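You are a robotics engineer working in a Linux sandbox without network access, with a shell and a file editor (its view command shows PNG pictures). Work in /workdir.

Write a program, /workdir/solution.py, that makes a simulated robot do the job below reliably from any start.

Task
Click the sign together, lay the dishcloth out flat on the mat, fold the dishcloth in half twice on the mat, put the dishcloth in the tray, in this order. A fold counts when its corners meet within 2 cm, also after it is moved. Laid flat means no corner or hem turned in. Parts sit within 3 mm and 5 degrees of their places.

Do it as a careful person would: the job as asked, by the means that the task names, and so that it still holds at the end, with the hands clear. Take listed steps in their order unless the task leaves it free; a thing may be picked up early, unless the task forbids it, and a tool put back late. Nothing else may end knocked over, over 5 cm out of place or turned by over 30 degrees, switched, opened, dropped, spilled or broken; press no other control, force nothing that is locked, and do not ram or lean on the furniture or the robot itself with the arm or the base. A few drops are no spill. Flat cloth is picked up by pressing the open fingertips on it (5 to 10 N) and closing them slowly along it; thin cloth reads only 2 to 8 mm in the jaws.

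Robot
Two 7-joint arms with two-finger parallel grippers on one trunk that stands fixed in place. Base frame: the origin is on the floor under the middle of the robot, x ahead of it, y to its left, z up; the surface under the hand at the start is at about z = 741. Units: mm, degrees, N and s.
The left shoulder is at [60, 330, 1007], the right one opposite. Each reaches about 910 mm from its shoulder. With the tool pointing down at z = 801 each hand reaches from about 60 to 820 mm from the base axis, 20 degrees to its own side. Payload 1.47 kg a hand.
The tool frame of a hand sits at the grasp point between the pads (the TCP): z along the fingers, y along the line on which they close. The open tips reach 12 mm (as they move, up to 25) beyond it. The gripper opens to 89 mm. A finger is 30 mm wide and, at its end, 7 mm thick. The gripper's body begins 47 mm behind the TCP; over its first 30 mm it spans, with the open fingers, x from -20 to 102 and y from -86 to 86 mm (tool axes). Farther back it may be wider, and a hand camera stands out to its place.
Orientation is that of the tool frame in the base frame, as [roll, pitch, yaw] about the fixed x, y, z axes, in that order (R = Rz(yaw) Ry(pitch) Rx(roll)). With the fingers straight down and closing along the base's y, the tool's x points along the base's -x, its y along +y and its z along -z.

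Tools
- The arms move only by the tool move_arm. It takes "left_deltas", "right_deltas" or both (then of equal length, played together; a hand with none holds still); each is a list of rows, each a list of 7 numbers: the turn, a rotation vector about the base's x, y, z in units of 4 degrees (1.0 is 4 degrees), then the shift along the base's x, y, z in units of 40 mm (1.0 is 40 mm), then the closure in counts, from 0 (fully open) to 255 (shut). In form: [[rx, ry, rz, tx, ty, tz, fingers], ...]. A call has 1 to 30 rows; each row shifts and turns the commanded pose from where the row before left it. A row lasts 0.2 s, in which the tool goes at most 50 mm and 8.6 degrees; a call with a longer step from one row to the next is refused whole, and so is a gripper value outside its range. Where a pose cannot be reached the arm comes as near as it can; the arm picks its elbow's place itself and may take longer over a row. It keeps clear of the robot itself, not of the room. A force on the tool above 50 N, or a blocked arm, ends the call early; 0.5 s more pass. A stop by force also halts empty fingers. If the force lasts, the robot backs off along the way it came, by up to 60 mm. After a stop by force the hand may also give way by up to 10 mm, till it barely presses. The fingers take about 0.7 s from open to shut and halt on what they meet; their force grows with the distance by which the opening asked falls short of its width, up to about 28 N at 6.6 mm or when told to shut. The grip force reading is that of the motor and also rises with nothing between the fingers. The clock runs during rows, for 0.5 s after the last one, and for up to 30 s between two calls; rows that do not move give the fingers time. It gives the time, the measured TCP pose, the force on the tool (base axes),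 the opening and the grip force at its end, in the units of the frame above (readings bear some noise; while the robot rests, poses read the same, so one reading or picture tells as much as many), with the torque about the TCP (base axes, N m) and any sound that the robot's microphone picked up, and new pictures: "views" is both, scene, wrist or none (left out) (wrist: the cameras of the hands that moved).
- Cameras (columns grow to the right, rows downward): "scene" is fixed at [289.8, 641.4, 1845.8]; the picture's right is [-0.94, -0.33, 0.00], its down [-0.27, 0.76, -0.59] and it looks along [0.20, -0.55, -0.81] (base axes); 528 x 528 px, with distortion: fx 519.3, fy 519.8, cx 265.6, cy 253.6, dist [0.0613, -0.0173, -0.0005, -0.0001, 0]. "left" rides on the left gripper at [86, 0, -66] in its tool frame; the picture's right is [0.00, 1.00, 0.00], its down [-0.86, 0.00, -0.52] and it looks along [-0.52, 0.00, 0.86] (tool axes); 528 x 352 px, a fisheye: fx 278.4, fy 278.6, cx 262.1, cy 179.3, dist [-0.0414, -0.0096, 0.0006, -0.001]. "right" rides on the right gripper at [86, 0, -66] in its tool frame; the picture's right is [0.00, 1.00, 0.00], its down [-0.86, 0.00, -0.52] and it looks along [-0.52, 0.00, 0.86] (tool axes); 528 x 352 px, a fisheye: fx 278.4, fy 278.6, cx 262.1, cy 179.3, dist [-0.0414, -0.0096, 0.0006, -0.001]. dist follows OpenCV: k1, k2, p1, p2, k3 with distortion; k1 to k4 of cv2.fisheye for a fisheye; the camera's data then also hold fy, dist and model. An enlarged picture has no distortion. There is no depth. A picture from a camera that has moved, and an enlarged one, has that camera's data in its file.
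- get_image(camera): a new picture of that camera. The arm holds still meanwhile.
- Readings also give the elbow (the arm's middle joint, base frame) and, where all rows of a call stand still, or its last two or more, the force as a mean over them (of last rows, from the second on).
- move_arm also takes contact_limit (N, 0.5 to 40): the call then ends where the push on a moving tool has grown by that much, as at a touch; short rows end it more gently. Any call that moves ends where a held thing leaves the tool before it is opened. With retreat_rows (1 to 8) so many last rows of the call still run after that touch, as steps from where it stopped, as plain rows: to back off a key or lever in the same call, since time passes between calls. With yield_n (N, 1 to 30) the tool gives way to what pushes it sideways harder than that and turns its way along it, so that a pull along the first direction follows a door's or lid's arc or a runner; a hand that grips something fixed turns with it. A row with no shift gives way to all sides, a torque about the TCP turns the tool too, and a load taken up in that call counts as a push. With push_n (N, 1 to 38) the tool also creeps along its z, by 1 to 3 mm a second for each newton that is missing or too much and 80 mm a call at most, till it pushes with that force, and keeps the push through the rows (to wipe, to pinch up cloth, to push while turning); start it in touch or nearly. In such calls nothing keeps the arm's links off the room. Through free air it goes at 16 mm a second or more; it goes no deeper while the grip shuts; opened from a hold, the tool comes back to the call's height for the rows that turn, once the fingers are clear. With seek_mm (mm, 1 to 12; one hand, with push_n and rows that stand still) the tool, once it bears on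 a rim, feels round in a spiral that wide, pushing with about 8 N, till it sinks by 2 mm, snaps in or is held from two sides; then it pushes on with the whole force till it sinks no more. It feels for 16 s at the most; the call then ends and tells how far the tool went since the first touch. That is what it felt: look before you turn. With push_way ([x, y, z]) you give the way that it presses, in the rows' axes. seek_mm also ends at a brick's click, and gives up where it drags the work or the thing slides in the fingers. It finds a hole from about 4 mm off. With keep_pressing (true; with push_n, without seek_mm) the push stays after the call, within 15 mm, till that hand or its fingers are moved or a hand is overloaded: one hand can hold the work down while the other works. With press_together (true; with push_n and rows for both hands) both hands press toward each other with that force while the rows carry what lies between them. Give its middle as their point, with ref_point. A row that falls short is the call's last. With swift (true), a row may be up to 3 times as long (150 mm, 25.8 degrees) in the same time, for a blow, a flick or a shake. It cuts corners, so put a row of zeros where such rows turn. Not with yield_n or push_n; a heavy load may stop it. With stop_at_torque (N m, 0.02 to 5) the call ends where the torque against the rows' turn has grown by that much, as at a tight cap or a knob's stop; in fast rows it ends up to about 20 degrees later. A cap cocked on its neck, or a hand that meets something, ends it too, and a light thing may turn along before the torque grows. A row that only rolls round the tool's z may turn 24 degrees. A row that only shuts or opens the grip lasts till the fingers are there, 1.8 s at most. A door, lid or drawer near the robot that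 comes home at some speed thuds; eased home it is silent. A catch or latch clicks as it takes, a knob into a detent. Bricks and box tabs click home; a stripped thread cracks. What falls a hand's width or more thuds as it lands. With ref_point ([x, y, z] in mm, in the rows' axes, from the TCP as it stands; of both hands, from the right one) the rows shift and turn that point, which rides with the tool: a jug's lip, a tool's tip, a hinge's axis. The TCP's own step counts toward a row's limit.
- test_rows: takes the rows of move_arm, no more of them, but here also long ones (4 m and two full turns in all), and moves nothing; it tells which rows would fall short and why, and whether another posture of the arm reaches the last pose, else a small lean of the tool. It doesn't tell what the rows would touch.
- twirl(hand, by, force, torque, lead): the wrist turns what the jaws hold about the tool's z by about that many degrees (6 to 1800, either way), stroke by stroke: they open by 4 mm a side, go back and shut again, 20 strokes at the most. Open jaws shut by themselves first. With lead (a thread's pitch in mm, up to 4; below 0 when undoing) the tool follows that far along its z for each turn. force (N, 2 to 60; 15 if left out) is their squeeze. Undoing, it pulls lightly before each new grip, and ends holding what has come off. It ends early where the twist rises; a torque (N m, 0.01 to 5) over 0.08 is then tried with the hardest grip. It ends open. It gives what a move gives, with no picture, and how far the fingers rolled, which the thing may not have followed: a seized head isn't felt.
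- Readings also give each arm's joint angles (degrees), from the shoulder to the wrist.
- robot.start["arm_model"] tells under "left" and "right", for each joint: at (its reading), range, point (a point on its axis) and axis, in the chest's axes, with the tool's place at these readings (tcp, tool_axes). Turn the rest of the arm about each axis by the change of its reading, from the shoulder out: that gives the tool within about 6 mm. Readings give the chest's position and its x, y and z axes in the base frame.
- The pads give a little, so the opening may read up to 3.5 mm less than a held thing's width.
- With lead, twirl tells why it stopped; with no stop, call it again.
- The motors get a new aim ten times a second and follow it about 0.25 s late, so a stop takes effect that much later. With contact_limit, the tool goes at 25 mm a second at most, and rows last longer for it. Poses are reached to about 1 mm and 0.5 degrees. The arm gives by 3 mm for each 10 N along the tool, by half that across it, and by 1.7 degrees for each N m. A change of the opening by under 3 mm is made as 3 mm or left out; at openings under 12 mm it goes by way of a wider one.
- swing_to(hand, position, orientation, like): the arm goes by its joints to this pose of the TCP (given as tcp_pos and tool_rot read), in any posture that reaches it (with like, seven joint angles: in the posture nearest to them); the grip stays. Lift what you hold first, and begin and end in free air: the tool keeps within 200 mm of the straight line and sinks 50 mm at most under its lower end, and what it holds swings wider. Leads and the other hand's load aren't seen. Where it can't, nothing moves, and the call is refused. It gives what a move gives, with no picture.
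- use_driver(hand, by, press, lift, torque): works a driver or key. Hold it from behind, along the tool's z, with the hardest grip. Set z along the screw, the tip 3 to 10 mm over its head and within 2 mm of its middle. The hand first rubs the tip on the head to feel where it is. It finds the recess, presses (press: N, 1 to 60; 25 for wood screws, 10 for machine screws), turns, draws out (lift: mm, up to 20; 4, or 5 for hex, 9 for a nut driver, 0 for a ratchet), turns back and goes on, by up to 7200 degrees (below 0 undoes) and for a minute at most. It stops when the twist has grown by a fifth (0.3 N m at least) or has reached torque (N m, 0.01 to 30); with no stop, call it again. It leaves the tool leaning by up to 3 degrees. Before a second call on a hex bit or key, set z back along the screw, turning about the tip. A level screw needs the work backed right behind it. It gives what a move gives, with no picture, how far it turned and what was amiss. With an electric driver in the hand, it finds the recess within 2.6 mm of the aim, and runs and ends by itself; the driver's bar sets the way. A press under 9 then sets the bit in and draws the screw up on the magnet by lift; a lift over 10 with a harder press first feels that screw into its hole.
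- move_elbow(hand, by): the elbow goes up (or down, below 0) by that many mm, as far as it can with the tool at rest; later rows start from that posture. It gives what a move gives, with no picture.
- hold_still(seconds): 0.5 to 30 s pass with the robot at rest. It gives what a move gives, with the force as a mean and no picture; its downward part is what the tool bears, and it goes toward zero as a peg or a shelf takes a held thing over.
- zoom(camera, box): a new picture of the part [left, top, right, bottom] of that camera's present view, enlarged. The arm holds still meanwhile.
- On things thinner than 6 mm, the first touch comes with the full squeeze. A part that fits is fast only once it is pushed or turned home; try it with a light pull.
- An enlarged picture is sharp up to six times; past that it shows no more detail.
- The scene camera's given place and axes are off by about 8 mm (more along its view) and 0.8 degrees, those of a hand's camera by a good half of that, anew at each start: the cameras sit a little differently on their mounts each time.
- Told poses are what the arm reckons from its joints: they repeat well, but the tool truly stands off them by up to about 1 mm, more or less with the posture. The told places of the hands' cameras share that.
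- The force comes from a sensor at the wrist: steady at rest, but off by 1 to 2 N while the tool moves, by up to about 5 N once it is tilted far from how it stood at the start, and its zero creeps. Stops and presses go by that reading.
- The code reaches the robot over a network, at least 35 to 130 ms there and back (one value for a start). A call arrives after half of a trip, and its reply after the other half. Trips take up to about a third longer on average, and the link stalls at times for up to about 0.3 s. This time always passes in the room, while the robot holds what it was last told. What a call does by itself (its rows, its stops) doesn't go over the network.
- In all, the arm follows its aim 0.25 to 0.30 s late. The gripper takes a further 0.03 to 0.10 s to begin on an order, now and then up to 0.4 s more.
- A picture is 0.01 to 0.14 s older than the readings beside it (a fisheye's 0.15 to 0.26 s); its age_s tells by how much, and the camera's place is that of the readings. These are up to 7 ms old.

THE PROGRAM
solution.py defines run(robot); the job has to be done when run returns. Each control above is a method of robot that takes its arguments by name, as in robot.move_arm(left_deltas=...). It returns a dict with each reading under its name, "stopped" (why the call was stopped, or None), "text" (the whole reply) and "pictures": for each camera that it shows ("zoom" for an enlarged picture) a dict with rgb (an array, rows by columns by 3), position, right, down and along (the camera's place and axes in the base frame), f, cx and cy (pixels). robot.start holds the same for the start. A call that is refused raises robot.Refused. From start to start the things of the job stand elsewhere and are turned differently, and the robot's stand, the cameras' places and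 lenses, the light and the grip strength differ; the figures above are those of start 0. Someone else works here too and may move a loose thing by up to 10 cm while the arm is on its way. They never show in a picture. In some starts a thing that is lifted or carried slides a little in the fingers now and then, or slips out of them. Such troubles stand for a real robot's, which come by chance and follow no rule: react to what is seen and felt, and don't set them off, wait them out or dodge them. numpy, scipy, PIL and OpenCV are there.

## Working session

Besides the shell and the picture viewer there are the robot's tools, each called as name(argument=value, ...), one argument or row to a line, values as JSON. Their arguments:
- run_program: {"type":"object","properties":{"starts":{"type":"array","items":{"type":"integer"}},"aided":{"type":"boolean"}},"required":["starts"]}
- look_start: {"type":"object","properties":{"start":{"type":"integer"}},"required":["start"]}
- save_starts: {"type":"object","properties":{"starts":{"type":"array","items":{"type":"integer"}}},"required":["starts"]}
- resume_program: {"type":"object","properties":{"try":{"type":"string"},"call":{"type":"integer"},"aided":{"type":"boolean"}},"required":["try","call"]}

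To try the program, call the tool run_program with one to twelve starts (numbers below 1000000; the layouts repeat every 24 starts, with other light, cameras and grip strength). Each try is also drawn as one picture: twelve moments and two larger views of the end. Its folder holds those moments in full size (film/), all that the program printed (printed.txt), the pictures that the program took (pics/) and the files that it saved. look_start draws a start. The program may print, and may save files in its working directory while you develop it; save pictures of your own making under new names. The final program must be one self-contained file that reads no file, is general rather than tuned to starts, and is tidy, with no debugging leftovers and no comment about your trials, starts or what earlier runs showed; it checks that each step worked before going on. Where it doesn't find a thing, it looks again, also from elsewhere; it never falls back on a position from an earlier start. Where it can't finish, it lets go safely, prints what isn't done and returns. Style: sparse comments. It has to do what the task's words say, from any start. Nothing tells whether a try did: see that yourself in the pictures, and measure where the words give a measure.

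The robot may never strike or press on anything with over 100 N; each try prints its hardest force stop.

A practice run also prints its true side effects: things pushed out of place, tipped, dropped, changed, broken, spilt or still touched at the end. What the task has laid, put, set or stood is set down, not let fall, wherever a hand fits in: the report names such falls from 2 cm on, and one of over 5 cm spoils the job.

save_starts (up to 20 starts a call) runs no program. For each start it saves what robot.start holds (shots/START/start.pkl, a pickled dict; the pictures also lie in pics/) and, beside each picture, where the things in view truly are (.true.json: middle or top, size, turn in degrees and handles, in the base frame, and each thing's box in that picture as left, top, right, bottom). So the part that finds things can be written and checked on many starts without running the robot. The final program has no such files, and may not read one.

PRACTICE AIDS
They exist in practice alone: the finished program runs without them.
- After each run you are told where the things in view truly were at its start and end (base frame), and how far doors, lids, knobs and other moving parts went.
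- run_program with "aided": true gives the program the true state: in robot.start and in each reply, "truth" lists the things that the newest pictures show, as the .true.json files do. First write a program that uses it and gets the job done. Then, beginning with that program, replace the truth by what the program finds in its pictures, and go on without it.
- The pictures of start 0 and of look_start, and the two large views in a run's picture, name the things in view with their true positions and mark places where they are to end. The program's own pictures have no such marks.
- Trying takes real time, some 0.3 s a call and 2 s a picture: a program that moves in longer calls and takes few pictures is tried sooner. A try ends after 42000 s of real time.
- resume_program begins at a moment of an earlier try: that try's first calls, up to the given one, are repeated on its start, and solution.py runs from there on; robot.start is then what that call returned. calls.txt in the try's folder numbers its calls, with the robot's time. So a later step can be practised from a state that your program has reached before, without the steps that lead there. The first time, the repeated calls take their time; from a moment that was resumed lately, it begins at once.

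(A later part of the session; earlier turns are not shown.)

run_program(
  starts=[73,75,76,77,78,79,80,82,83,86,90,94],
  aided=true,
)

```text
start 73: the program ran to its end; ended at 1354 s after 882 calls; force stops 0; side effects: none; picture: runs/145_start73/film.png
truly, at the start (base frame, mm): card frame middle [697.0, -111.0, 769.0], turned 155.0 degrees; offer card middle [720.0, 269.0, 778.0], turned -76.0 degrees; header clip middle [720.0, 394.0, 755.0], turned -136.0 degrees; sign post middle [685.0, 221.0, 750.0], turned -93.0 degrees; sign post middle [765.0, 160.0, 749.0], turned -97.0 degrees; dishcloth middle [477.0, 346.0, 741.0], its own corners [[274.0, 496.0, 736.0], [271.0, 214.0, 738.0], [672.0, 204.0, 741.0], [676.0, 479.0, 741.0]], 100% lying open; mat top [490.0, 0.0, 741.0], turned -90.0 degrees; show tray top [533.0, -393.0, 744.0], turned -91.0 degrees; card block middle [718.0, 269.0, 750.0], turned -76.0 degrees; tray middle [533.0, -393.0, 771.0], turned -91.0 degrees; sign foot middle [715.0, 100.0, 752.0], turned -90.0 degrees
truly, at the end (base frame, mm): card frame middle [697.0, -111.0, 769.0], turned 155.0 degrees; offer card middle [720.0, 269.0, 778.0], turned -76.0 degrees; header clip middle [720.0, 394.0, 755.0], turned -136.0 degrees; sign post middle [803.0, 83.0, 773.0], turned -147.0 degrees; sign post middle [489.0, -38.0, 750.0], turned 60.0 degrees; dishcloth middle [405.0, 347.0, 729.0], its own corners [[286.0, 496.0, 646.0], [285.0, 218.0, 641.0], [588.0, 204.0, 742.0], [592.0, 482.0, 741.0]], 81% lying open; mat top [490.0, 0.0, 741.0], turned -90.0 degrees; show tray top [533.0, -393.0, 744.0], turned -91.0 degrees; tray middle [533.0, -393.0, 771.0], turned -91.0 degrees
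#166 DROP post mode 0 [('[803,83,773]', -147.0, 38), ('[489,-38,750]', 60.0, 90)] foot [716,100]
Trying again: the post slipped out of the fingers.
#311 hunt Post [] [('[803,83,773]', -147.0, 38), ('[489,-38,750]', 60.0, 90)]
#355 hunt Post [] [('[803,83,773]', -147.0, 38), ('[489,-38,750]', 60.0, 90)]
#380 drag post
#505 hunt Post [] [('[803,83,773]', -147.0, 38), ('[489,-38,750]', 60.0, 90)]
#574 hunt Post [] [('[803,83,773]', -147.0, 38), ('[489,-38,750]', 60.0, 90)]
#599 drag post
#694 hunt Post [] [('[803,83,773]', -147.0, 38), ('[489,-38,750]', 60.0, 90)]
#746 hunt Post [] [('[803,83,773]', -147.0, 38), ('[489,-38,750]', 60.0, 90)]
#879 hunt Post [] [('[803,83,773]', -147.0, 38), ('[489,-38,750]', 60.0, 90)]
STOPPED the post was not found 880

start 75: the program ran to its end; ended at 955 s after 593 calls; force stops 0; side effects: none; picture: runs/145_start75/film.png
truly, at the start (base frame, mm): card frame middle [620.0, -316.0, 769.0], turned -156.0 degrees; offer card middle [679.0, 106.0, 778.0], turned -88.0 degrees; header clip middle [637.0, 122.0, 755.0], turned -90.0 degrees; sign post middle [657.0, -143.0, 749.0], turned 165.0 degrees; sign post middle [663.0, -226.0, 749.0], turned -94.0 degrees; dishcloth middle [408.0, 213.0, 740.0], its own corners [[218.0, 345.0, 702.0], [217.0, 64.0, 725.0], [614.0, 87.0, 741.0], [593.0, 368.0, 741.0]], 100% lying open; mat top [440.0, -150.0, 741.0], turned -90.0 degrees; show tray top [544.0, -545.0, 744.0], turned -101.0 degrees; card block middle [677.0, 106.0, 750.0], turned -88.0 degrees; sign foot middle [665.0, -50.0, 752.0], turned -90.0 degrees; leaflet middle [838.0, -18.0, 873.0], turned -98.0 degrees
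truly, at the end (base frame, mm): card frame middle [677.0, 42.0, 756.0], turned -34.0 degrees; offer card middle [650.0, 123.0, 778.0], turned -124.0 degrees; header clip middle [626.0, 129.0, 755.0], turned -111.0 degrees; sign post middle [665.0, -18.0, 790.0], turned -137.0 degrees; sign post middle [665.0, -82.0, 790.0], turned -116.0 degrees; dishcloth middle [407.0, 213.0, 740.0], its own corners [[218.0, 345.0, 702.0], [217.0, 64.0, 725.0], [607.0, 88.0, 741.0], [593.0, 368.0, 741.0]], 100% lying open; mat top [440.0, -150.0, 741.0], turned -90.0 degrees; show tray top [544.0, -545.0, 744.0], turned -101.0 degrees; tray middle [544.0, -545.0, 772.0], turned -101.0 degrees
#128 DROP post mode 0 [('[634,-256,749]', 78.0, 90), ('[649,-118,749]', 78.0, 90)] foot [665,-50]
Trying again: the post slipped out of the fingers.
#138 drag post
#264 DROP frame mode 2 [('[712,-47,763]', -101.0, 94)] foot [665,-51]
Trying again: the frame slipped out of the fingers.
Trying again: the frame is not in its place.
#287 drag frame
#348 drag frame
Trying again: no hand can get at the frame.
#437 drag frame
#484 drag frame
#533 drag frame
Trying again: no hand can get at the frame.
#537 drag frame
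Trying again: the frame has been moved.
#565 drag frame
Trying again: no hand can get at the frame.
#569 drag frame
Trying again: no hand can get at the frame.
#573 drag frame
Trying again: no hand can get at the frame.
#581 drag frame
Trying again: no hand can get at the frame.
#589 drag frame
Trying again: no hand can get at the frame.
STOPPED the frame could not be fitted 589

start 76: the program ran to its end; ended at 1346 s after 909 calls; force stops 0; side effects: none; picture: runs/145_start76/film.png
truly, at the start (base frame, mm): card frame middle [619.0, -209.0, 769.0], turned 18.0 degrees; offer card middle [644.0, 78.0, 778.0], turned -92.0 degrees; header clip middle [706.0, 148.0, 755.0], turned 96.0 degrees; sign post middle [659.0, -328.0, 749.0], turned 115.0 degrees; sign post middle [742.0, -320.0, 749.0], turned -153.0 degrees; dishcloth middle [402.0, 270.0, 739.0], its own corners [[249.0, 472.0, 741.0], [223.0, 204.0, 671.0], [547.0, 77.0, 742.0], [631.0, 345.0, 741.0]], 100% lying open; mat top [440.0, -150.0, 741.0], turned -90.0 degrees; show tray top [490.0, -585.0, 744.0], turned -92.0 degrees
truly, at the end (base frame, mm): card frame middle [664.0, -50.0, 842.0], turned 90.0 degrees; offer card middle [723.0, -48.0, 741.0], turned -90.0 degrees; header clip middle [706.0, 148.0, 755.0], turned 96.0 degrees; sign post middle [665.0, -18.0, 790.0], turned -90.0 degrees; sign post middle [665.0, -82.0, 790.0], turned -156.0 degrees; dishcloth middle [402.0, 270.0, 739.0], its own corners [[249.0, 472.0, 741.0], [223.0, 204.0, 671.0], [547.0, 77.0, 742.0], [631.0, 345.0, 741.0]], 100% lying open; mat top [440.0, -150.0, 741.0], turned -90.0 degrees; show tray top [490.0, -585.0, 744.0], turned -92.0 degrees; tray middle [490.0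, -585.0, 771.0], turned -92.0 degrees
Trying again: the post has slid in the fingers.
Trying again: the post slipped out of the fingers.
Trying again: the post is not in its place.
#166 DROP post mode 2 [('[742,124,749]', -38.0, 90), ('[542,11,750]', 147.0, 90)] foot [665,-49]
Trying again: the post slipped out of the fingers.
#178 drag post
#297 DROP frame mode 2 [('[715,-6,750]', 100.0, 90)] foot [662,-49]
Trying again: the frame slipped out of the fingers.
Trying again: the frame is not in its place.
#319 drag frame
Trying again: the right arm was stopped: stopped (right hand): the held thing left the tool; the commanded pose is now the measured one.
Trying again: the frame slipped out of the fingers.
#563 DROP card mode 2 [('[723,-48,741]', -90.0, 90)] foot [664,-49]
Trying again: the card slipped out of the fingers.
Trying again: the card is not in its place.
#591 drag card
Trying again: no hand can get at the card.
#633 drag card
Trying again: no hand can get at the card.
#645 drag card
Trying again: no hand can get at the card.
#663 drag card
Trying again: no hand can get at the card.
#680 drag card
Trying again: no hand can get at the card.
#722 drag card
Trying again: no hand can get at the card.
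#740 drag card
Trying again: no hand can get at the card.
#782 drag card
Trying again: no hand can get at the card.
#794 drag card
Trying again: no hand can get at the card.
#837 drag card
Trying again: no hand can get at the card.
#849 drag card
Trying again: no hand can get at the card.
#904 drag card
Trying again: no hand can get at the card.
STOPPED the card could not be fitted 905

start 77: the program ran to its end; ended at 938 s after 623 calls; force stops 1, the hardest at 124 N; side effects: none; picture: runs/145_start77/film.png
truly, at the start (base frame, mm): card frame middle [683.0, -55.0, 768.0], turned -178.0 degrees; offer card middle [697.0, 162.0, 778.0], turned -103.0 degrees; header clip middle [634.0, 251.0, 755.0], turned 95.0 degrees; sign post middle [738.0, -223.0, 749.0], turned 125.0 degrees; sign post middle [677.0, -166.0, 749.0], turned -86.0 degrees; dishcloth middle [400.0, 307.0, 739.0], its own corners [[221.0, 406.0, 675.0], [227.0, 132.0, 738.0], [622.0, 213.0, 741.0], [561.0, 488.0, 741.0]], 100% lying open; mat top [440.0, -50.0, 741.0], turned -90.0 degrees; show tray top [524.0, -487.0, 744.0], turned -81.0 degrees; sign foot middle [665.0, 50.0, 752.0], turned -90.0 degrees; card block middle [696.0, 162.0, 750.0], turned -103.0 degrees; tray middle [524.0, -487.0, 771.0], turned -81.0 degrees
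truly, at the end (base frame, mm): card frame middle [665.0, 49.0, 842.0], turned -90.0 degrees; offer card middle [403.0, -79.0, 742.0], turned -62.0 degrees; header clip middle [693.0, 281.0, 746.0], turned 161.0 degrees; sign post middle [665.0, 82.0, 790.0], turned -148.0 degrees; sign post middle [665.0, 18.0, 790.0], turned -22.0 degrees; dishcloth middle [400.0, 307.0, 739.0], its own corners [[221.0, 406.0, 675.0], [227.0, 132.0, 738.0], [622.0, 213.0, 741.0], [561.0, 488.0, 741.0]], 100% lying open; mat top [440.0, -50.0, 741.0], turned -90.0 degrees; show tray top [524.0, -487.0, 744.0], turned -81.0 degrees; tray middle [524.0, -487.0, 771.0], turned -81.0 degrees
#117 DROP post mode 1 [('[738,-223,749]', 125.0, 90), ('[614,63,756]', 35.0, 106)] foot [665,49]
Trying again: the post slipped out of the fingers.
Trying again: the post is not in its place.
#287 DROP frame mode 0 [('[648,214,769]', -50.0, 1)] foot [665,50]
Trying again: the frame slipped out of the fingers.
#359 DROP card mode 2 [('[665,50,878]', -91.0, 32)] foot [665,51]
Trying again: the left hand did not arrive: out of reach.
Trying again: the card is not seen in the fingers.
Trying again: the card is not seen in the fingers.
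Trying again: the card is not seen in the fingers.
Trying again: the card is not seen in the fingers.
Trying again: the card is not seen in the fingers.
Trying again: the card is not seen in the fingers.
Trying again: the card is not seen in the fingers.
Trying again: the card is not seen in the fingers.
Trying again: the card is not seen in the fingers.
Trying again: the card is not seen in the fingers.
Trying again: the card is not seen in the fingers.
Trying again: the card is not seen in the fingers.
Trying again: the card is not seen in the fingers.
STOPPED the card could not be fitted 616

start 78: the program ran to its end; ended at 846 s after 543 calls; force stops 1, the hardest at 61 N; side effects: none; picture: runs/145_start78/film.png
truly, at the start (base frame, mm): card frame middle [730.0, -184.0, 768.0], turned 11.0 degrees; offer card middle [705.0, 273.0, 778.0], turned -88.0 degrees; header clip middle [632.0, 271.0, 755.0], turned 58.0 degrees; sign post middle [732.0, 163.0, 749.0], turned -108.0 degrees; sign post middle [698.0, 32.0, 749.0], turned -12.0 degrees; dishcloth middle [421.0, 375.0, 740.0], its own corners [[241.0, 553.0, 741.0], [213.0, 275.0, 709.0], [593.0, 205.0, 742.0], [638.0, 483.0, 741.0]], 100% lying open; mat top [440.0, 50.0, 741.0], turned -90.0 degrees; show tray top [475.0, -394.0, 744.0], turned -90.0 degrees; tray middle [475.0, -394.0, 771.0], turned -90.0 degrees; sign foot middle [665.0, 150.0, 752.0], turned -90.0 degrees; card block middle [703.0, 273.0, 750.0], turned -88.0 degrees
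truly, at the end (base frame, mm): card frame middle [665.0, 151.0, 842.0], turned 91.0 degrees; offer card middle [665.0, 151.0, 860.0], turned 90.0 degrees; header clip middle [664.0, 152.0, 896.0], turned 91.0 degrees; sign post middle [665.0, 182.0, 790.0], turned 159.0 degrees; sign post middle [665.0, 118.0, 790.0], turned -172.0 degrees; dishcloth middle [350.0, 376.0, 728.0], its own corners [[240.0, 549.0, 659.0], [231.0, 275.0, 619.0], [509.0, 206.0, 742.0], [554.0, 484.0, 741.0]], 81% lying open; mat top [440.0, 50.0, 741.0], turned -90.0 degrees; show tray top [475.0, -394.0, 744.0], turned -90.0 degrees; tray middle [475.0, -394.0, 771.0], turned -90.0 degrees
#189 DROP post mode 0 [('[665,182,790]', 159.0, 0), ('[705,54,776]', -179.0, 6)] foot [665,151]
#241 DROP frame mode 2 [('[489,88,751]', 130.0, 90)] foot [665,150]
Trying again: the frame slipped out of the fingers.
Trying again: the frame is not in its place.
#394 DROP card mode 0 [('[668,45,741]', -110.0, 90)] foot [665,151]
Trying again: the card slipped out of the fingers.
#403 drag card
#418 handover
Trying again: the left arm was stopped: stopped (left hand): the force on the tool passed its limit at 61 N (the readings are from after the stop); the commanded pose is now the measured one.
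#532 DROP clip mode 1 [('[664,152,896]', 91.0, 2)] foot [665,151]
Trying again: the clip slipped out of the fingers.
SIGN OK 539

start 79: the program ran to its end; ended at 1450 s after 919 calls; force stops 0; side effects: none; picture: runs/145_start79/film.png
truly, at the start (base frame, mm): card frame middle [712.0, -244.0, 768.0], turned 175.0 degrees; offer card middle [581.0, 219.0, 778.0], turned -60.0 degrees; header clip middle [592.0, 334.0, 755.0], turned -137.0 degrees; sign post middle [651.0, -147.0, 749.0], turned -98.0 degrees; sign post middle [597.0, -94.0, 749.0], turned 95.0 degrees; dishcloth middle [361.0, 337.0, 739.0], its own corners [[212.0, 542.0, 741.0], [173.0, 276.0, 679.0], [502.0, 141.0, 742.0], [592.0, 407.0, 741.0]], 100% lying open; mat top [390.0, -50.0, 741.0], turned -90.0 degrees; show tray top [499.0, -434.0, 744.0], turned -95.0 degrees; card block middle [579.0, 218.0, 750.0], turned -60.0 degrees; sign foot middle [615.0, 50.0, 752.0], turned -90.0 degrees; leaflet middle [812.0, 90.0, 873.0], turned -90.0 degrees
truly, at the end (base frame, mm): card frame middle [614.0, 49.0, 842.0], turned 90.0 degrees; offer card middle [615.0, 49.0, 860.0], turned 90.0 degrees; header clip middle [615.0, 61.0, 901.0], turned 91.0 degrees; sign post middle [615.0, 82.0, 790.0], turned 141.0 degrees; sign post middle [614.0, 18.0, 790.0], turned 25.0 degrees; dishcloth middle [290.0, 336.0, 726.0], its own corners [[184.0, 539.0, 680.0], [182.0, 276.0, 592.0], [416.0, 140.0, 742.0], [507.0, 406.0, 741.0]], 80% lying open; mat top [390.0, -50.0, 741.0], turned -90.0 degrees; show tray top [499.0, -434.0, 744.0], turned -95.0 degrees; tray middle [499.0, -434.0, 771.0], turned -95.0 degrees
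#127 DROP post mode 2 [('[651,-147,749]', -98.0, 90), ('[628,76,790]', -169.0, 3)] foot [615,50]
Trying again: the post slipped out of the fingers.
Trying again: the post is not in its place.
#196 hunt Post ['[628,76,790]'] [('[651,-147,749]', -98.0, 90), ('[627,75,789]', -170.0, 0)]
Trying again: the foot has been moved.
Trying again: the post has been moved.
Trying again: the left arm was stopped: stopped (left hand): the held thing left the tool; the commanded pose is now the measured one.
Trying again: the post slipped out of the fingers.
#355 DROP frame mode 2 [('[684,53,750]', -88.0, 90)] foot [614,48]
Trying again: the frame slipped out of the fingers.
Trying again: the frame is not in its place.
#378 drag frame
#567 DROP card mode 0 [('[509,87,742]', -69.0, 90)] foot [615,49]
Trying again: the card slipped out of the fingers.
#575 handover
Trying again: swing_to was refused: it found no way there; nothing moved.
#603 handover
#693 DROP clip mode 2 [('[612,62,901]', 90.0, 7)] foot [613,50]
Trying again: the clip slipped out of the fingers.
Trying again: the clip is not in its place.
Trying again: the clip has been moved.
#774 hunt Clip [] [('[612,62,901]', 90.0, 7)]
#818 hunt Clip [] [('[615,61,901]', 91.0, 5)]
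#913 hunt Clip [] [('[615,61,901]', 91.0, 5)]
STOPPED the clip was not found 914

start 80: the program ran to its end; ended at 3131 s after 2042 calls; force stops 2, the hardest at 66 N; side effects: none; picture: runs/145_start80/film.png
truly, at the start (base frame, mm): card frame middle [684.0, -127.0, 768.0], turned -114.0 degrees; offer card middle [679.0, 257.0, 778.0], turned -88.0 degrees; header clip middle [702.0, 403.0, 755.0], turned 6.0 degrees; sign post middle [610.0, 261.0, 749.0], turned -27.0 degrees; sign post middle [803.0, -183.0, 749.0], turned 130.0 degrees; dishcloth middle [409.0, 314.0, 740.0], its own corners [[273.0, 526.0, 741.0], [222.0, 265.0, 677.0], [545.0, 121.0, 742.0], [633.0, 347.0, 741.0]], 97% lying open; mat top [440.0, 0.0, 741.0], turned -90.0 degrees; show tray top [522.0, -421.0, 744.0], turned -87.0 degrees; card block middle [677.0, 256.0, 750.0], turned -88.0 degrees; sign foot middle [665.0, 100.0, 752.0], turned -90.0 degrees; tray middle [522.0, -421.0, 771.0], turned -87.0 degrees
truly, at the end (base frame, mm): card frame middle [665.0, 100.0, 842.0], turned -90.0 degrees; offer card middle [662.0, 109.0, 876.0], turned -72.0 degrees; header clip middle [702.0, 403.0, 755.0], turned 6.0 degrees; sign post middle [665.0, 68.0, 790.0], turned 122.0 degrees; sign post middle [665.0, 132.0, 790.0], turned -125.0 degrees; dishcloth middle [339.0, 316.0, 726.0], its own corners [[234.0, 526.0, 692.0], [232.0, 264.0, 590.0], [459.0, 117.0, 742.0], [556.0, 373.0, 741.0]], 79% lying open; mat top [440.0, 0.0, 741.0], turned -90.0 degrees; show tray top [522.0, -421.0, 744.0], turned -87.0 degrees; tray middle [522.0, -421.0, 771.0], turned -87.0 degrees
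#188 DROP post mode 2 [('[724,10,749]', 119.0, 90), ('[665,131,790]', -125.0, 0)] foot [666,100]
Trying again: the post slipped out of the fingers.
Trying again: the post is not in its place.
#353 hunt Post [] [('[441,-40,750]', 180.0, 90), ('[665,131,790]', -125.0, 0)]
Trying again: the post has been moved.
Trying again: the post has been moved.
Trying again: the post has been moved.
Trying again: the post has been moved.
#718 hunt Post [] [('[441,-40,750]', 180.0, 90), ('[665,131,790]', -125.0, 0)]
Trying again: the post has been moved.
#865 hunt Post ['[442,-40,744]'] [('[441,-40,750]', 180.0, 90), ('[665,131,790]', -125.0, 0)]
#866 drag post
Trying again: the post has been moved.
#996 hunt Post ['[360,54,746]'] [('[360,55,750]', -179.0, 90), ('[665,131,790]', -125.0, 0)]
#1061 DROP frame mode 1 [('[665,100,842]', -90.0, 0)] foot [666,101]
Trying again: the frame slipped out of the fingers.
#1093 DROP card mode 2 [('[660,94,877]', -83.0, 42)] foot [666,101]
Trying again: the card is not seen in the fingers.
Trying again: the left arm was stopped: stopped (left hand): the force on the tool passed its limit at 66 N (the readings are from after the stop); the commanded pose is now the measured one.
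Trying again: the card does not go in.
Trying again: the card is not in its place.
#1327 hunt Card [] [('[665,100,878]', -90.0, 32)]
Trying again: the card has been moved.
#1471 hunt Card [] [('[666,100,878]', -90.0, 32)]
Trying again: the card has been moved.
#1588 hunt Card [] [('[666,100,878]', -90.0, 32)]
Trying again: the card has been moved.
#1677 hunt Card [] [('[666,100,878]', -90.0, 32)]
Trying again: the card has been moved.
#1765 hunt Card [] [('[666,100,878]', -90.0, 32)]
Trying again: the card has been moved.
#1815 drag card
#1905 hunt Card [] [('[665,100,878]', -89.0, 32)]
#1936 drag card
Trying again: the left arm was stopped: stopped (left hand): the force on the tool passed its limit at 56 N (the readings are from after the stop); the commanded pose is now the measured one.
#1998 hunt Card [] [('[662,109,876]', -72.0, 50)]
#2019 hunt Card [] [('[662,109,876]', -72.0, 50)]
#2040 hunt Card [] [('[662,109,876]', -72.0, 50)]
STOPPED the card was not found 2041

start 82: the program ran to its end; ended at 659 s after 434 calls; force stops 0; side effects: none; picture: runs/145_start82/film.png
truly, at the start (base frame, mm): card frame middle [700.0, -240.0, 768.0], turned -79.0 degrees; offer card middle [743.0, 162.0, 778.0], turned -100.0 degrees; header clip middle [721.0, 269.0, 755.0], turned -3.0 degrees; sign post middle [676.0, -98.0, 750.0], turned -20.0 degrees; sign post middle [767.0, -70.0, 749.0], turned 109.0 degrees; dishcloth middle [461.0, 312.0, 740.0], its own corners [[267.0, 431.0, 698.0], [274.0, 153.0, 736.0], [673.0, 198.0, 741.0], [637.0, 477.0, 741.0]], 100% lying open; mat top [490.0, -50.0, 741.0], turned -90.0 degrees; show tray top [592.0, -472.0, 744.0], turned -91.0 degrees; sign foot middle [715.0, 50.0, 752.0],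 turned -90.0 degrees
truly, at the end (base frame, mm): card frame middle [715.0, 49.0, 843.0], turned 90.0 degrees; offer card middle [714.0, 49.0, 861.0], turned -90.0 degrees; header clip middle [713.0, 48.0, 899.0], turned -90.0 degrees; sign post middle [715.0, 82.0, 791.0], turned -153.0 degrees; sign post middle [715.0, 18.0, 790.0], turned -128.0 degrees; dishcloth middle [462.0, 310.0, 740.0], its own corners [[264.0, 430.0, 701.0], [275.0, 151.0, 737.0], [673.0, 194.0, 741.0], [640.0, 473.0, 741.0]], 100% lying open; mat top [490.0, -50.0, 741.0], turned -90.0 degrees; show tray top [592.0, -472.0, 744.0], turned -91.0 degrees; tray middle [592.0, -472.0, 771.0], turned -91.0 degrees
Trying again: the right arm was stopped: stopped (right hand): the held thing left the tool; the commanded pose is now the measured one.
Trying again: the post slipped out of the fingers.
#142 DROP post mode 1 [('[715,82,791]', -153.0, 0), ('[716,18,791]', -128.0, 1)] foot [715,50]
Trying again: the post slipped out of the fingers.
#168 DROP frame mode 1 [('[760,-104,750]', -88.0, 90)] foot [715,50]
Trying again: the frame slipped out of the fingers.
#264 DROP card mode 0 [('[643,153,742]', -65.0, 90)] foot [715,50]
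Trying again: the card slipped out of the fingers.
#271 handover
Trying again: no clear way for the left arm.
#295 handover
#368 DROP clip mode 1 [('[714,47,901]', -91.0, 2)] foot [716,50]
Trying again: the clip slipped out of the fingers.
SIGN OK 429

start 83: the program ran to its end; ended at 1096 s after 701 calls; force stops 0; side effects: none; picture: runs/145_start83/film.png
truly, at the start (base frame, mm): card frame middle [715.0, -44.0, 768.0], turned 104.0 degrees; offer card middle [625.0, 317.0, 778.0], turned -119.0 degrees; header clip middle [758.0, 407.0, 755.0], turned -20.0 degrees; sign post middle [694.0, -169.0, 749.0], turned -71.0 degrees; sign post middle [615.0, 53.0, 750.0], turned -17.0 degrees; dishcloth middle [400.0, 460.0, 739.0], its own corners [[233.0, 651.0, 740.0], [225.0, 379.0, 673.0], [556.0, 276.0, 742.0], [623.0, 549.0, 741.0]], 99% lying open; mat top [440.0, 50.0, 741.0], turned -90.0 degrees; show tray top [565.0, -367.0, 744.0], turned -94.0 degrees; card block middle [623.0, 318.0, 750.0], turned -119.0 degrees; tray middle [565.0, -367.0, 771.0], turned -94.0 degrees; sign foot middle [665.0, 150.0, 752.0], turned -90.0 degrees
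truly, at the end (base frame, mm): card frame middle [665.0, 150.0, 842.0], turned 89.0 degrees; offer card middle [420.0, -27.0, 742.0], turned -120.0 degrees; header clip middle [758.0, 407.0, 755.0], turned -20.0 degrees; sign post middle [665.0, 182.0, 790.0], turned -108.0 degrees; sign post middle [665.0, 118.0, 790.0], turned 45.0 degrees; dishcloth middle [400.0, 460.0, 739.0], its own corners [[233.0, 651.0, 740.0], [225.0, 379.0, 673.0], [556.0, 276.0, 742.0], [623.0, 549.0, 741.0]], 99% lying open; mat top [440.0, 50.0, 741.0], turned -90.0 degrees; show tray top [565.0, -367.0, 744.0], turned -94.0 degrees; tray middle [565.0, -367.0, 771.0], turned -94.0 degrees
#130 DROP post mode 1 [('[694,-169,749]', -71.0, 90), ('[614,222,750]', 25.0, 89)] foot [665,150]
Trying again: the post slipped out of the fingers.
Trying again: the post is not in its place.
Trying again: the post has been moved.
Trying again: the left arm was stopped: stopped (left hand): the held thing left the tool; the commanded pose is now the measured one.
Trying again: the post slipped out of the fingers.
#317 DROP frame mode 2 [('[723,73,750]', -105.0, 90)] foot [664,150]
Trying again: the frame slipped out of the fingers.
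Trying again: the frame is not in its place.
#469 DROP card mode 2 [('[665,142,879]', 90.0, 37)] foot [665,151]
Trying again: the card has slid in the fingers.
Trying again: the card is not seen in the fingers.
Trying again: the card is not seen in the fingers.
Trying again: the card is not seen in the fingers.
Trying again: the card is not seen in the fingers.
Trying again: the card is not seen in the fingers.
Trying again: the card is not seen in the fingers.
Trying again: the card is not seen in the fingers.
Trying again: the card is not seen in the fingers.
Trying again: the card is not seen in the fingers.
Trying again: the card is not seen in the fingers.
Trying again: the card is not seen in the fingers.
Trying again: the card is not seen in the fingers.
Trying again: the card is not seen in the fingers.
STOPPED the card could not be fitted 691

start 86: the program ran to its end; ended at 660 s after 450 calls; force stops 0; side effects: none; picture: runs/145_start86/film.png
truly, at the start (base frame, mm): card frame middle [751.0, -263.0, 768.0], turned -141.0 degrees; offer card middle [763.0, 161.0, 778.0], turned -71.0 degrees; header clip middle [779.0, 326.0, 755.0], turned -79.0 degrees; sign post middle [690.0, 205.0, 749.0], turned -34.0 degrees; sign post middle [721.0, -60.0, 749.0], turned 54.0 degrees; dishcloth middle [510.0, 308.0, 739.0], its own corners [[378.0, 523.0, 741.0], [322.0, 264.0, 675.0], [637.0, 106.0, 742.0], [741.0, 358.0, 741.0]], 100% lying open; mat top [540.0, -50.0, 741.0], turned -90.0 degrees; show tray top [629.0, -493.0, 744.0], turned -84.0 degrees
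truly, at the end (base frame, mm): card frame middle [836.0, 112.0, 750.0], turned 91.0 degrees; offer card middle [759.0, 161.0, 778.0], turned -70.0 degrees; header clip middle [779.0, 326.0, 755.0], turned -79.0 degrees; sign post middle [763.0, 17.0, 790.0], turned 172.0 degrees; sign post middle [763.0, 81.0, 790.0], turned -139.0 degrees; dishcloth middle [438.0, 307.0, 726.0], its own corners [[336.0, 521.0, 697.0], [333.0, 262.0, 587.0], [550.0, 102.0, 742.0], [658.0, 358.0, 741.0]], 80% lying open; mat top [540.0, -50.0, 741.0], turned -90.0 degrees; show tray top [629.0, -493.0, 744.0], turned -84.0 degrees; tray middle [629.0, -493.0, 771.0], turned -84.0 degrees
#181 DROP post mode 0 [('[744,-50,775]', 170.0, 0), ('[542,-89,750]', -60.0, 90)] foot [765,50]
Trying again: the post slipped out of the fingers.
#395 DROP frame mode 0 [('[836,112,750]', 91.0, 90)] foot [764,49]
Trying again: the frame slipped out of the fingers.
#402 drag frame
Trying again: no hand can get at the frame.
#406 drag frame
Trying again: no hand can get at the frame.
#410 drag frame
Trying again: no hand can get at the frame.
#414 drag frame
Trying again: no hand can get at the frame.
#418 drag frame
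Trying again: no hand can get at the frame.
#422 drag frame
Trying again: no hand can get at the frame.
#426 drag frame
Trying again: no hand can get at the frame.
#430 drag frame
Trying again: no hand can get at the frame.
#434 drag frame
Trying again: no hand can get at the frame.
#438 drag frame
Trying again: no hand can get at the frame.
#442 drag frame
Trying again: no hand can get at the frame.
#446 drag frame
Trying again: no hand can get at the frame.
STOPPED the frame could not be fitted 446

start 90: the program ran to its end; ended at 944 s after 611 calls; force stops 0; side effects: none; picture: runs/145_start90/film.png
truly, at the start (base frame, mm): card frame middle [701.0, 25.0, 768.0], turned 112.0 degrees; offer card middle [765.0, 292.0, 778.0], turned -102.0 degrees; header clip middle [727.0, 407.0, 755.0], turned -135.0 degrees; sign post middle [688.0, 313.0, 749.0], turned -3.0 degrees; sign post middle [674.0, -82.0, 750.0], turned 31.0 degrees; dishcloth middle [455.0, 448.0, 739.0], its own corners [[269.0, 574.0, 696.0], [268.0, 294.0, 726.0], [664.0, 328.0, 741.0], [637.0, 608.0, 741.0]], 100% lying open; mat top [490.0, 50.0, 741.0], turned -90.0 degrees; show tray top [561.0, -386.0, 744.0], turned -88.0 degrees; sign foot middle [715.0, 150.0, 752.0], turned -90.0 degrees; card block middle [763.0, 292.0, 750.0], turned -102.0 degrees
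truly, at the end (base frame, mm): card frame middle [715.0, 150.0, 842.0], turned 90.0 degrees; offer card middle [766.0, 137.0, 749.0], turned 94.0 degrees; header clip middle [727.0, 407.0, 755.0], turned -135.0 degrees; sign post middle [715.0, 118.0, 790.0], turned 107.0 degrees; sign post middle [715.0, 182.0, 790.0], turned 172.0 degrees; dishcloth middle [387.0, 449.0, 723.0], its own corners [[286.0, 574.0, 607.0], [283.0, 294.0, 636.0], [580.0, 330.0, 741.0], [551.0, 610.0, 741.0]], 77% lying open; mat top [490.0, 50.0, 741.0], turned -90.0 degrees; show tray top [561.0, -386.0, 744.0], turned -88.0 degrees; tray middle [561.0, -386.0, 771.0], turned -88.0 degrees
#167 DROP post mode 1 [('[651,190,750]', -91.0, 90), ('[715,182,790]', 172.0, 0)] foot [716,151]
Trying again: the post slipped out of the fingers.
Trying again: the post is not in its place.
#254 DROP frame mode 2 [('[715,156,853]', 90.0, 0)] foot [716,149]
Trying again: the frame slipped out of the fingers.
Trying again: the frame is not in its place.
#388 hunt Frame [] [('[667,47,751]', 160.0, 90)]
#531 DROP card mode 2 [('[766,137,749]', 94.0, 104)] foot [715,150]
Trying again: the card slipped out of the fingers.
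Trying again: the card is not in its place.
#555 drag card
Trying again: no hand can get at the card.
#559 drag card
Trying again: no hand can get at the card.
#564 drag card
Trying again: no hand can get at the card.
#569 drag card
Trying again: no hand can get at the card.
#574 drag card
Trying again: no hand can get at the card.
#579 drag card
Trying again: no hand can get at the card.
#584 drag card
Trying again: no hand can get at the card.
#589 drag card
Trying again: no hand can get at the card.
#594 drag card
Trying again: no hand can get at the card.
#599 drag card
Trying again: no hand can get at the card.
#604 drag card
Trying again: no hand can get at the card.
#609 drag card
Trying again: no hand can get at the card.
STOPPED the card could not be fitted 610

start 94: the program ran to its end; ended at 858 s after 553 calls; force stops 0; side effects: none; picture: runs/145_start94/film.png
truly, at the start (base frame, mm): card frame middle [702.0, -204.0, 768.0], turned -170.0 degrees; offer card middle [639.0, 302.0, 778.0], turned -62.0 degrees; header clip middle [679.0, 409.0, 755.0], turned 107.0 degrees; sign post middle [761.0, -99.0, 749.0], turned -139.0 degrees; sign post middle [645.0, -81.0, 749.0], turned -127.0 degrees; dishcloth middle [405.0, 338.0, 739.0], its own corners [[227.0, 515.0, 731.0], [223.0, 237.0, 686.0], [576.0, 168.0, 742.0], [620.0, 446.0, 741.0]], 100% lying open; mat top [440.0, 0.0, 741.0], turned -90.0 degrees; show tray top [540.0, -423.0, 744.0], turned -98.0 degrees; card block middle [637.0, 301.0, 750.0], turned -62.0 degrees; tray middle [540.0, -423.0, 771.0], turned -98.0 degrees; sign foot middle [665.0, 100.0, 752.0], turned -90.0 degrees
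truly, at the end (base frame, mm): card frame middle [665.0, 101.0, 842.0], turned -90.0 degrees; offer card middle [670.0, 112.0, 860.0], turned -91.0 degrees; header clip middle [679.0, 409.0, 755.0], turned 107.0 degrees; sign post middle [665.0, 68.0, 790.0], turned 1.0 degrees; sign post middle [665.0, 132.0, 790.0], turned -152.0 degrees; dishcloth middle [337.0, 338.0, 723.0], its own corners [[241.0, 512.0, 642.0], [231.0, 236.0, 601.0], [492.0, 169.0, 742.0], [535.0, 448.0, 741.0]], 77% lying open; mat top [440.0, 0.0, 741.0], turned -90.0 degrees; show tray top [540.0, -425.0, 744.0], turned -98.0 degrees; tray middle [540.0, -425.0, 772.0], turned -98.0 degrees
#183 DROP post mode 0 [('[645,-39,749]', 168.0, 90), ('[665,132,790]', -152.0, 0)] foot [664,99]
Trying again: the post slipped out of the fingers.
#252 DROP frame mode 0 [('[672,-6,750]', -34.0, 90)] foot [663,100]
Trying again: the frame slipped out of the fingers.
#374 DROP card mode 2 [('[670,112,860]', -91.0, 2)] foot [665,99]
Trying again: the card slipped out of the fingers.
Trying again: the card is not in its place.
#442 hunt Card [] [('[670,112,860]', -91.0, 2)]
#504 drag card
Trying again: no hand can get at the card.
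#508 drag card
Trying again: no hand can get at the card.
#512 drag card
Trying again: no hand can get at the card.
#516 drag card
Trying again: no hand can get at the card.
#520 drag card
Trying again: no hand can get at the card.
#524 drag card
Trying again: no hand can get at the card.
#528 drag card
Trying again: no hand can get at the card.
#532 drag card
Trying again: no hand can get at the card.
#536 drag card
Trying again: no hand can get at the card.
#540 drag card
Trying again: no hand can get at the card.
#544 drag card
Trying again: no hand can get at the card.
#548 drag card
Trying again: no hand can get at the card.
STOPPED the card could not be fitted 548
```

```bash
cd /workdir; grep -n "force on the tool" runs/145_start{77,78,80}/calls.txt | cut -c1-260; sed -n '355,385p' runs/145_start77/calls.txt | cut -c1-200; grep -E "^#(35|36|37|38)[0-9] " runs/145_start77/log.txt | cut -c1-200 | head -40
```

```text
355 519.9 s swing_to
356 520.8 s move_arm
357 522.4 s move_arm
358 523.8 s move_arm
359 525.4 s move_arm
360 525.5 s get_image
361 526.3 s move_arm
362 527.1 s move_arm
363 528.7 s move_arm
364 530.4 s swing_to
365 532.2 s swing_to
366 533.9 s swing_to
367 535.6 s swing_to
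368 537.0 s hold_still
369 537.1 s get_image
370 537.3 s zoom
371 540.2 s swing_to
372 541.6 s hold_still
373 541.7 s get_image
374 541.9 s zoom
375 544.8 s swing_to
376 547.2 s swing_to
377 548.9 s swing_to
378 550.4 s swing_to
379 553.7 s swing_to
380 555.9 s swing_to
381 557.2 s hold_still
382 557.3 s zoom
383 557.4 s zoom
384 559.7 s move_arm
385 561.5 s swing_to
#360 #359 DROP card mode 2 [('[665,50,878]', -91.0, 32)] foot [665,51]
#362 FAILED the left hand did not arrive: out of reach < move go click_in click_in mount
#370  rec m100 foot False [0.54 0.49 0.21] [665.  51. 753.]
#374 near cloth foot 200.0 False
#374  rec m103 foot True [0.64 0.5  0.54] [666.  49. 753.]
#383   meas m103 card sup 0.32 [666.2  49.5 911.7] d [0. 0. 0.] [0. 0. 0.]
#383   meas m105 card sup 0.38 [666.6  42.7 908.1] d [ 0.5 -0.8 -4.1] [-1.8  0.   0.2]
#383   meas m107 card sup 0.31 [666.2  55.4 912.3] d [0. 0. 0.] [0. 0. 0.]
#383   meas m109 card sup 0.37 [666.7  49.9 901.4] d [ 0.6  0.5 -2.3] [0.  0.1 0.2]
#383   meas m111 card sup 0.38 [666.6  42.2 905.6] d [ 0.5 -1.4  1.4] [ 2.1 -0.   0.2]
#383   meas m113 card sup 0.36 [666.8  52.3 905. ] d [ 0.5 -3.1  0.7] [0.6 0.1 0.2]
#383   meas m115 card sup 0.39 [666.8  48.8 898. ] d [ 0.6 -0.7  2.3] [3.5 0.1 0.2]
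#383   meas m117 card sup 0.35 [666.7  43.5 896. ] d [ 0.6 -0.  -0.2] [2.5 0.1 0.2]
#383   meas m119 card sup 0.35 [666.2  55.4 896.3] d [0. 0. 0.] [0. 0. 0.]
#383 FAILED the card is not seen in the fingers < find_in_fingers sight_in click_in click_in mount
```

```bash
cd /workdir && grep -E "^#4(0|1|2|3|4|5)[0-9] " runs/145_start78/log.txt | cut -c1-220 | head -30; sed -n '418,450p' runs/145_start78/calls.txt | cut -c1-160; grep -E "check|press" runs/145_start82/log.txt
```

```text
#403 near cloth card 200.0 False
#403  rec m117 card True [0.99 0.51 0.81 0.21 0.55 0.18] [667.  45. 740.]
#403 FAILED the hands cannot reach the cloth < best_pair plan_hand_over fetch mount build_sign
#403 FAILED the hands cannot reach the cloth < best_pair plan_hand_over fetch mount build_sign
#403 FAILED the hands cannot reach the cloth < best_pair plan_hand_over fetch mount build_sign
#403 FAILED the hands cannot reach the cloth < best_pair plan_hand_over fetch mount build_sign
#403 FAILED the hands cannot reach the cloth < best_pair plan_hand_over fetch mount build_sign
#403 FAILED the hands cannot reach the cloth < best_pair plan_hand_over fetch mount build_sign
#403 FAILED the hands cannot reach the cloth < best_pair plan_hand_over fetch mount build_sign
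#403 FAILED the hands cannot reach the cloth < best_pair plan_hand_over fetch mount build_sign
#403 FAILED the hands cannot reach the cloth < best_pair plan_hand_over fetch mount build_sign
#403 FAILED the hands cannot reach the cloth < best_pair plan_hand_over fetch mount build_sign
#403 FAILED the hands cannot reach the cloth < best_pair plan_hand_over fetch mount build_sign
#403 FAILED the hands cannot reach the cloth < best_pair plan_hand_over fetch mount build_sign
#403 FAILED the hands cannot reach the cloth < best_pair plan_hand_over fetch mount build_sign
#403 FAILED the hands cannot reach the cloth < best_pair plan_hand_over fetch mount build_sign
#403 FAILED the hands cannot reach the cloth < best_pair plan_hand_over fetch mount build_sign
#403 FAILED the hands cannot reach the cloth < best_pair plan_hand_over fetch mount build_sign
#403 FAILED the hands cannot reach the cloth < best_pair plan_hand_over fetch mount build_sign
#403 FAILED the hands cannot reach the cloth < best_pair plan_hand_over fetch mount build_sign
#403 FAILED the hands cannot reach the cloth < best_pair plan_hand_over fetch mount build_sign
#403 FAILED the hands cannot reach the cloth < best_pair plan_hand_over fetch mount build_sign
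#403 FAILED the hands cannot reach the cloth < best_pair plan_hand_over fetch mount build_sign
#403 FAILED the hands cannot reach the cloth < best_pair plan_hand_over fetch mount build_sign
#403 FAILED the hands cannot reach the cloth < best_pair plan_hand_over fetch mount build_sign
#403 FAILED the hands cannot reach the cloth < best_pair plan_hand_over fetch mount build_sign
#403 FAILED the hands cannot reach the cloth < best_pair plan_hand_over fetch mount build_sign
#403 DRAG card left 2.30694271217477 [667,45,740] [-117,-43,0] [[-32,-95,0],[-95,32,0],[0,0,-100]]
#418 near cloth card 200.0 False
#418  rec m123 card True [0.59 0.6  0.18 1.   0.57 0.55] [650.  27. 741.]
418 643.0 s zoom
419 647.1 s move_arm
420 649.8 s swing_to
421 651.2 s hold_still
422 651.3 s zoom
423 654.4 s move_arm
424 655.6 s move_arm
425 657.9 s move_arm
426 660.3 s move_arm
427 667.0 s move_arm
428 668.6 s move_arm
429 670.9 s swing_to
430 673.1 s swing_to
431 674.5 s hold_still
432 674.6 s zoom
433 677.1 s move_arm
434 678.9 s move_arm
435 680.0 s move_arm
436 681.5 s move_arm
437 682.8 s move_arm
438 685.2 s move_arm
439 686.0 s move_arm
440 688.9 s swing_to
441 691.1 s swing_to
442 693.0 s swing_to
443 694.6 s move_arm
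444 696.2 s swing_to
445 697.5 s swing_to
446 699.1 s swing_to
447 701.6 s swing_to
448 703.3 s swing_to
449 704.9 s swing_to
450 706.3 s hold_still
#123 check post 0.88 0.9
#150 check post 0.88 0.6
#245 check frame 0.82 -0.9
#350 check card 1.0 -3.0
#376 check clip 0.87 2.4
#383 press left [0.51 0.52 3.75] left 15
#402 check clip 0.7 5.1
#409 press left [ 0.71 -0.18  3.35] left 15
#429 check clip 0.62 1.1
```

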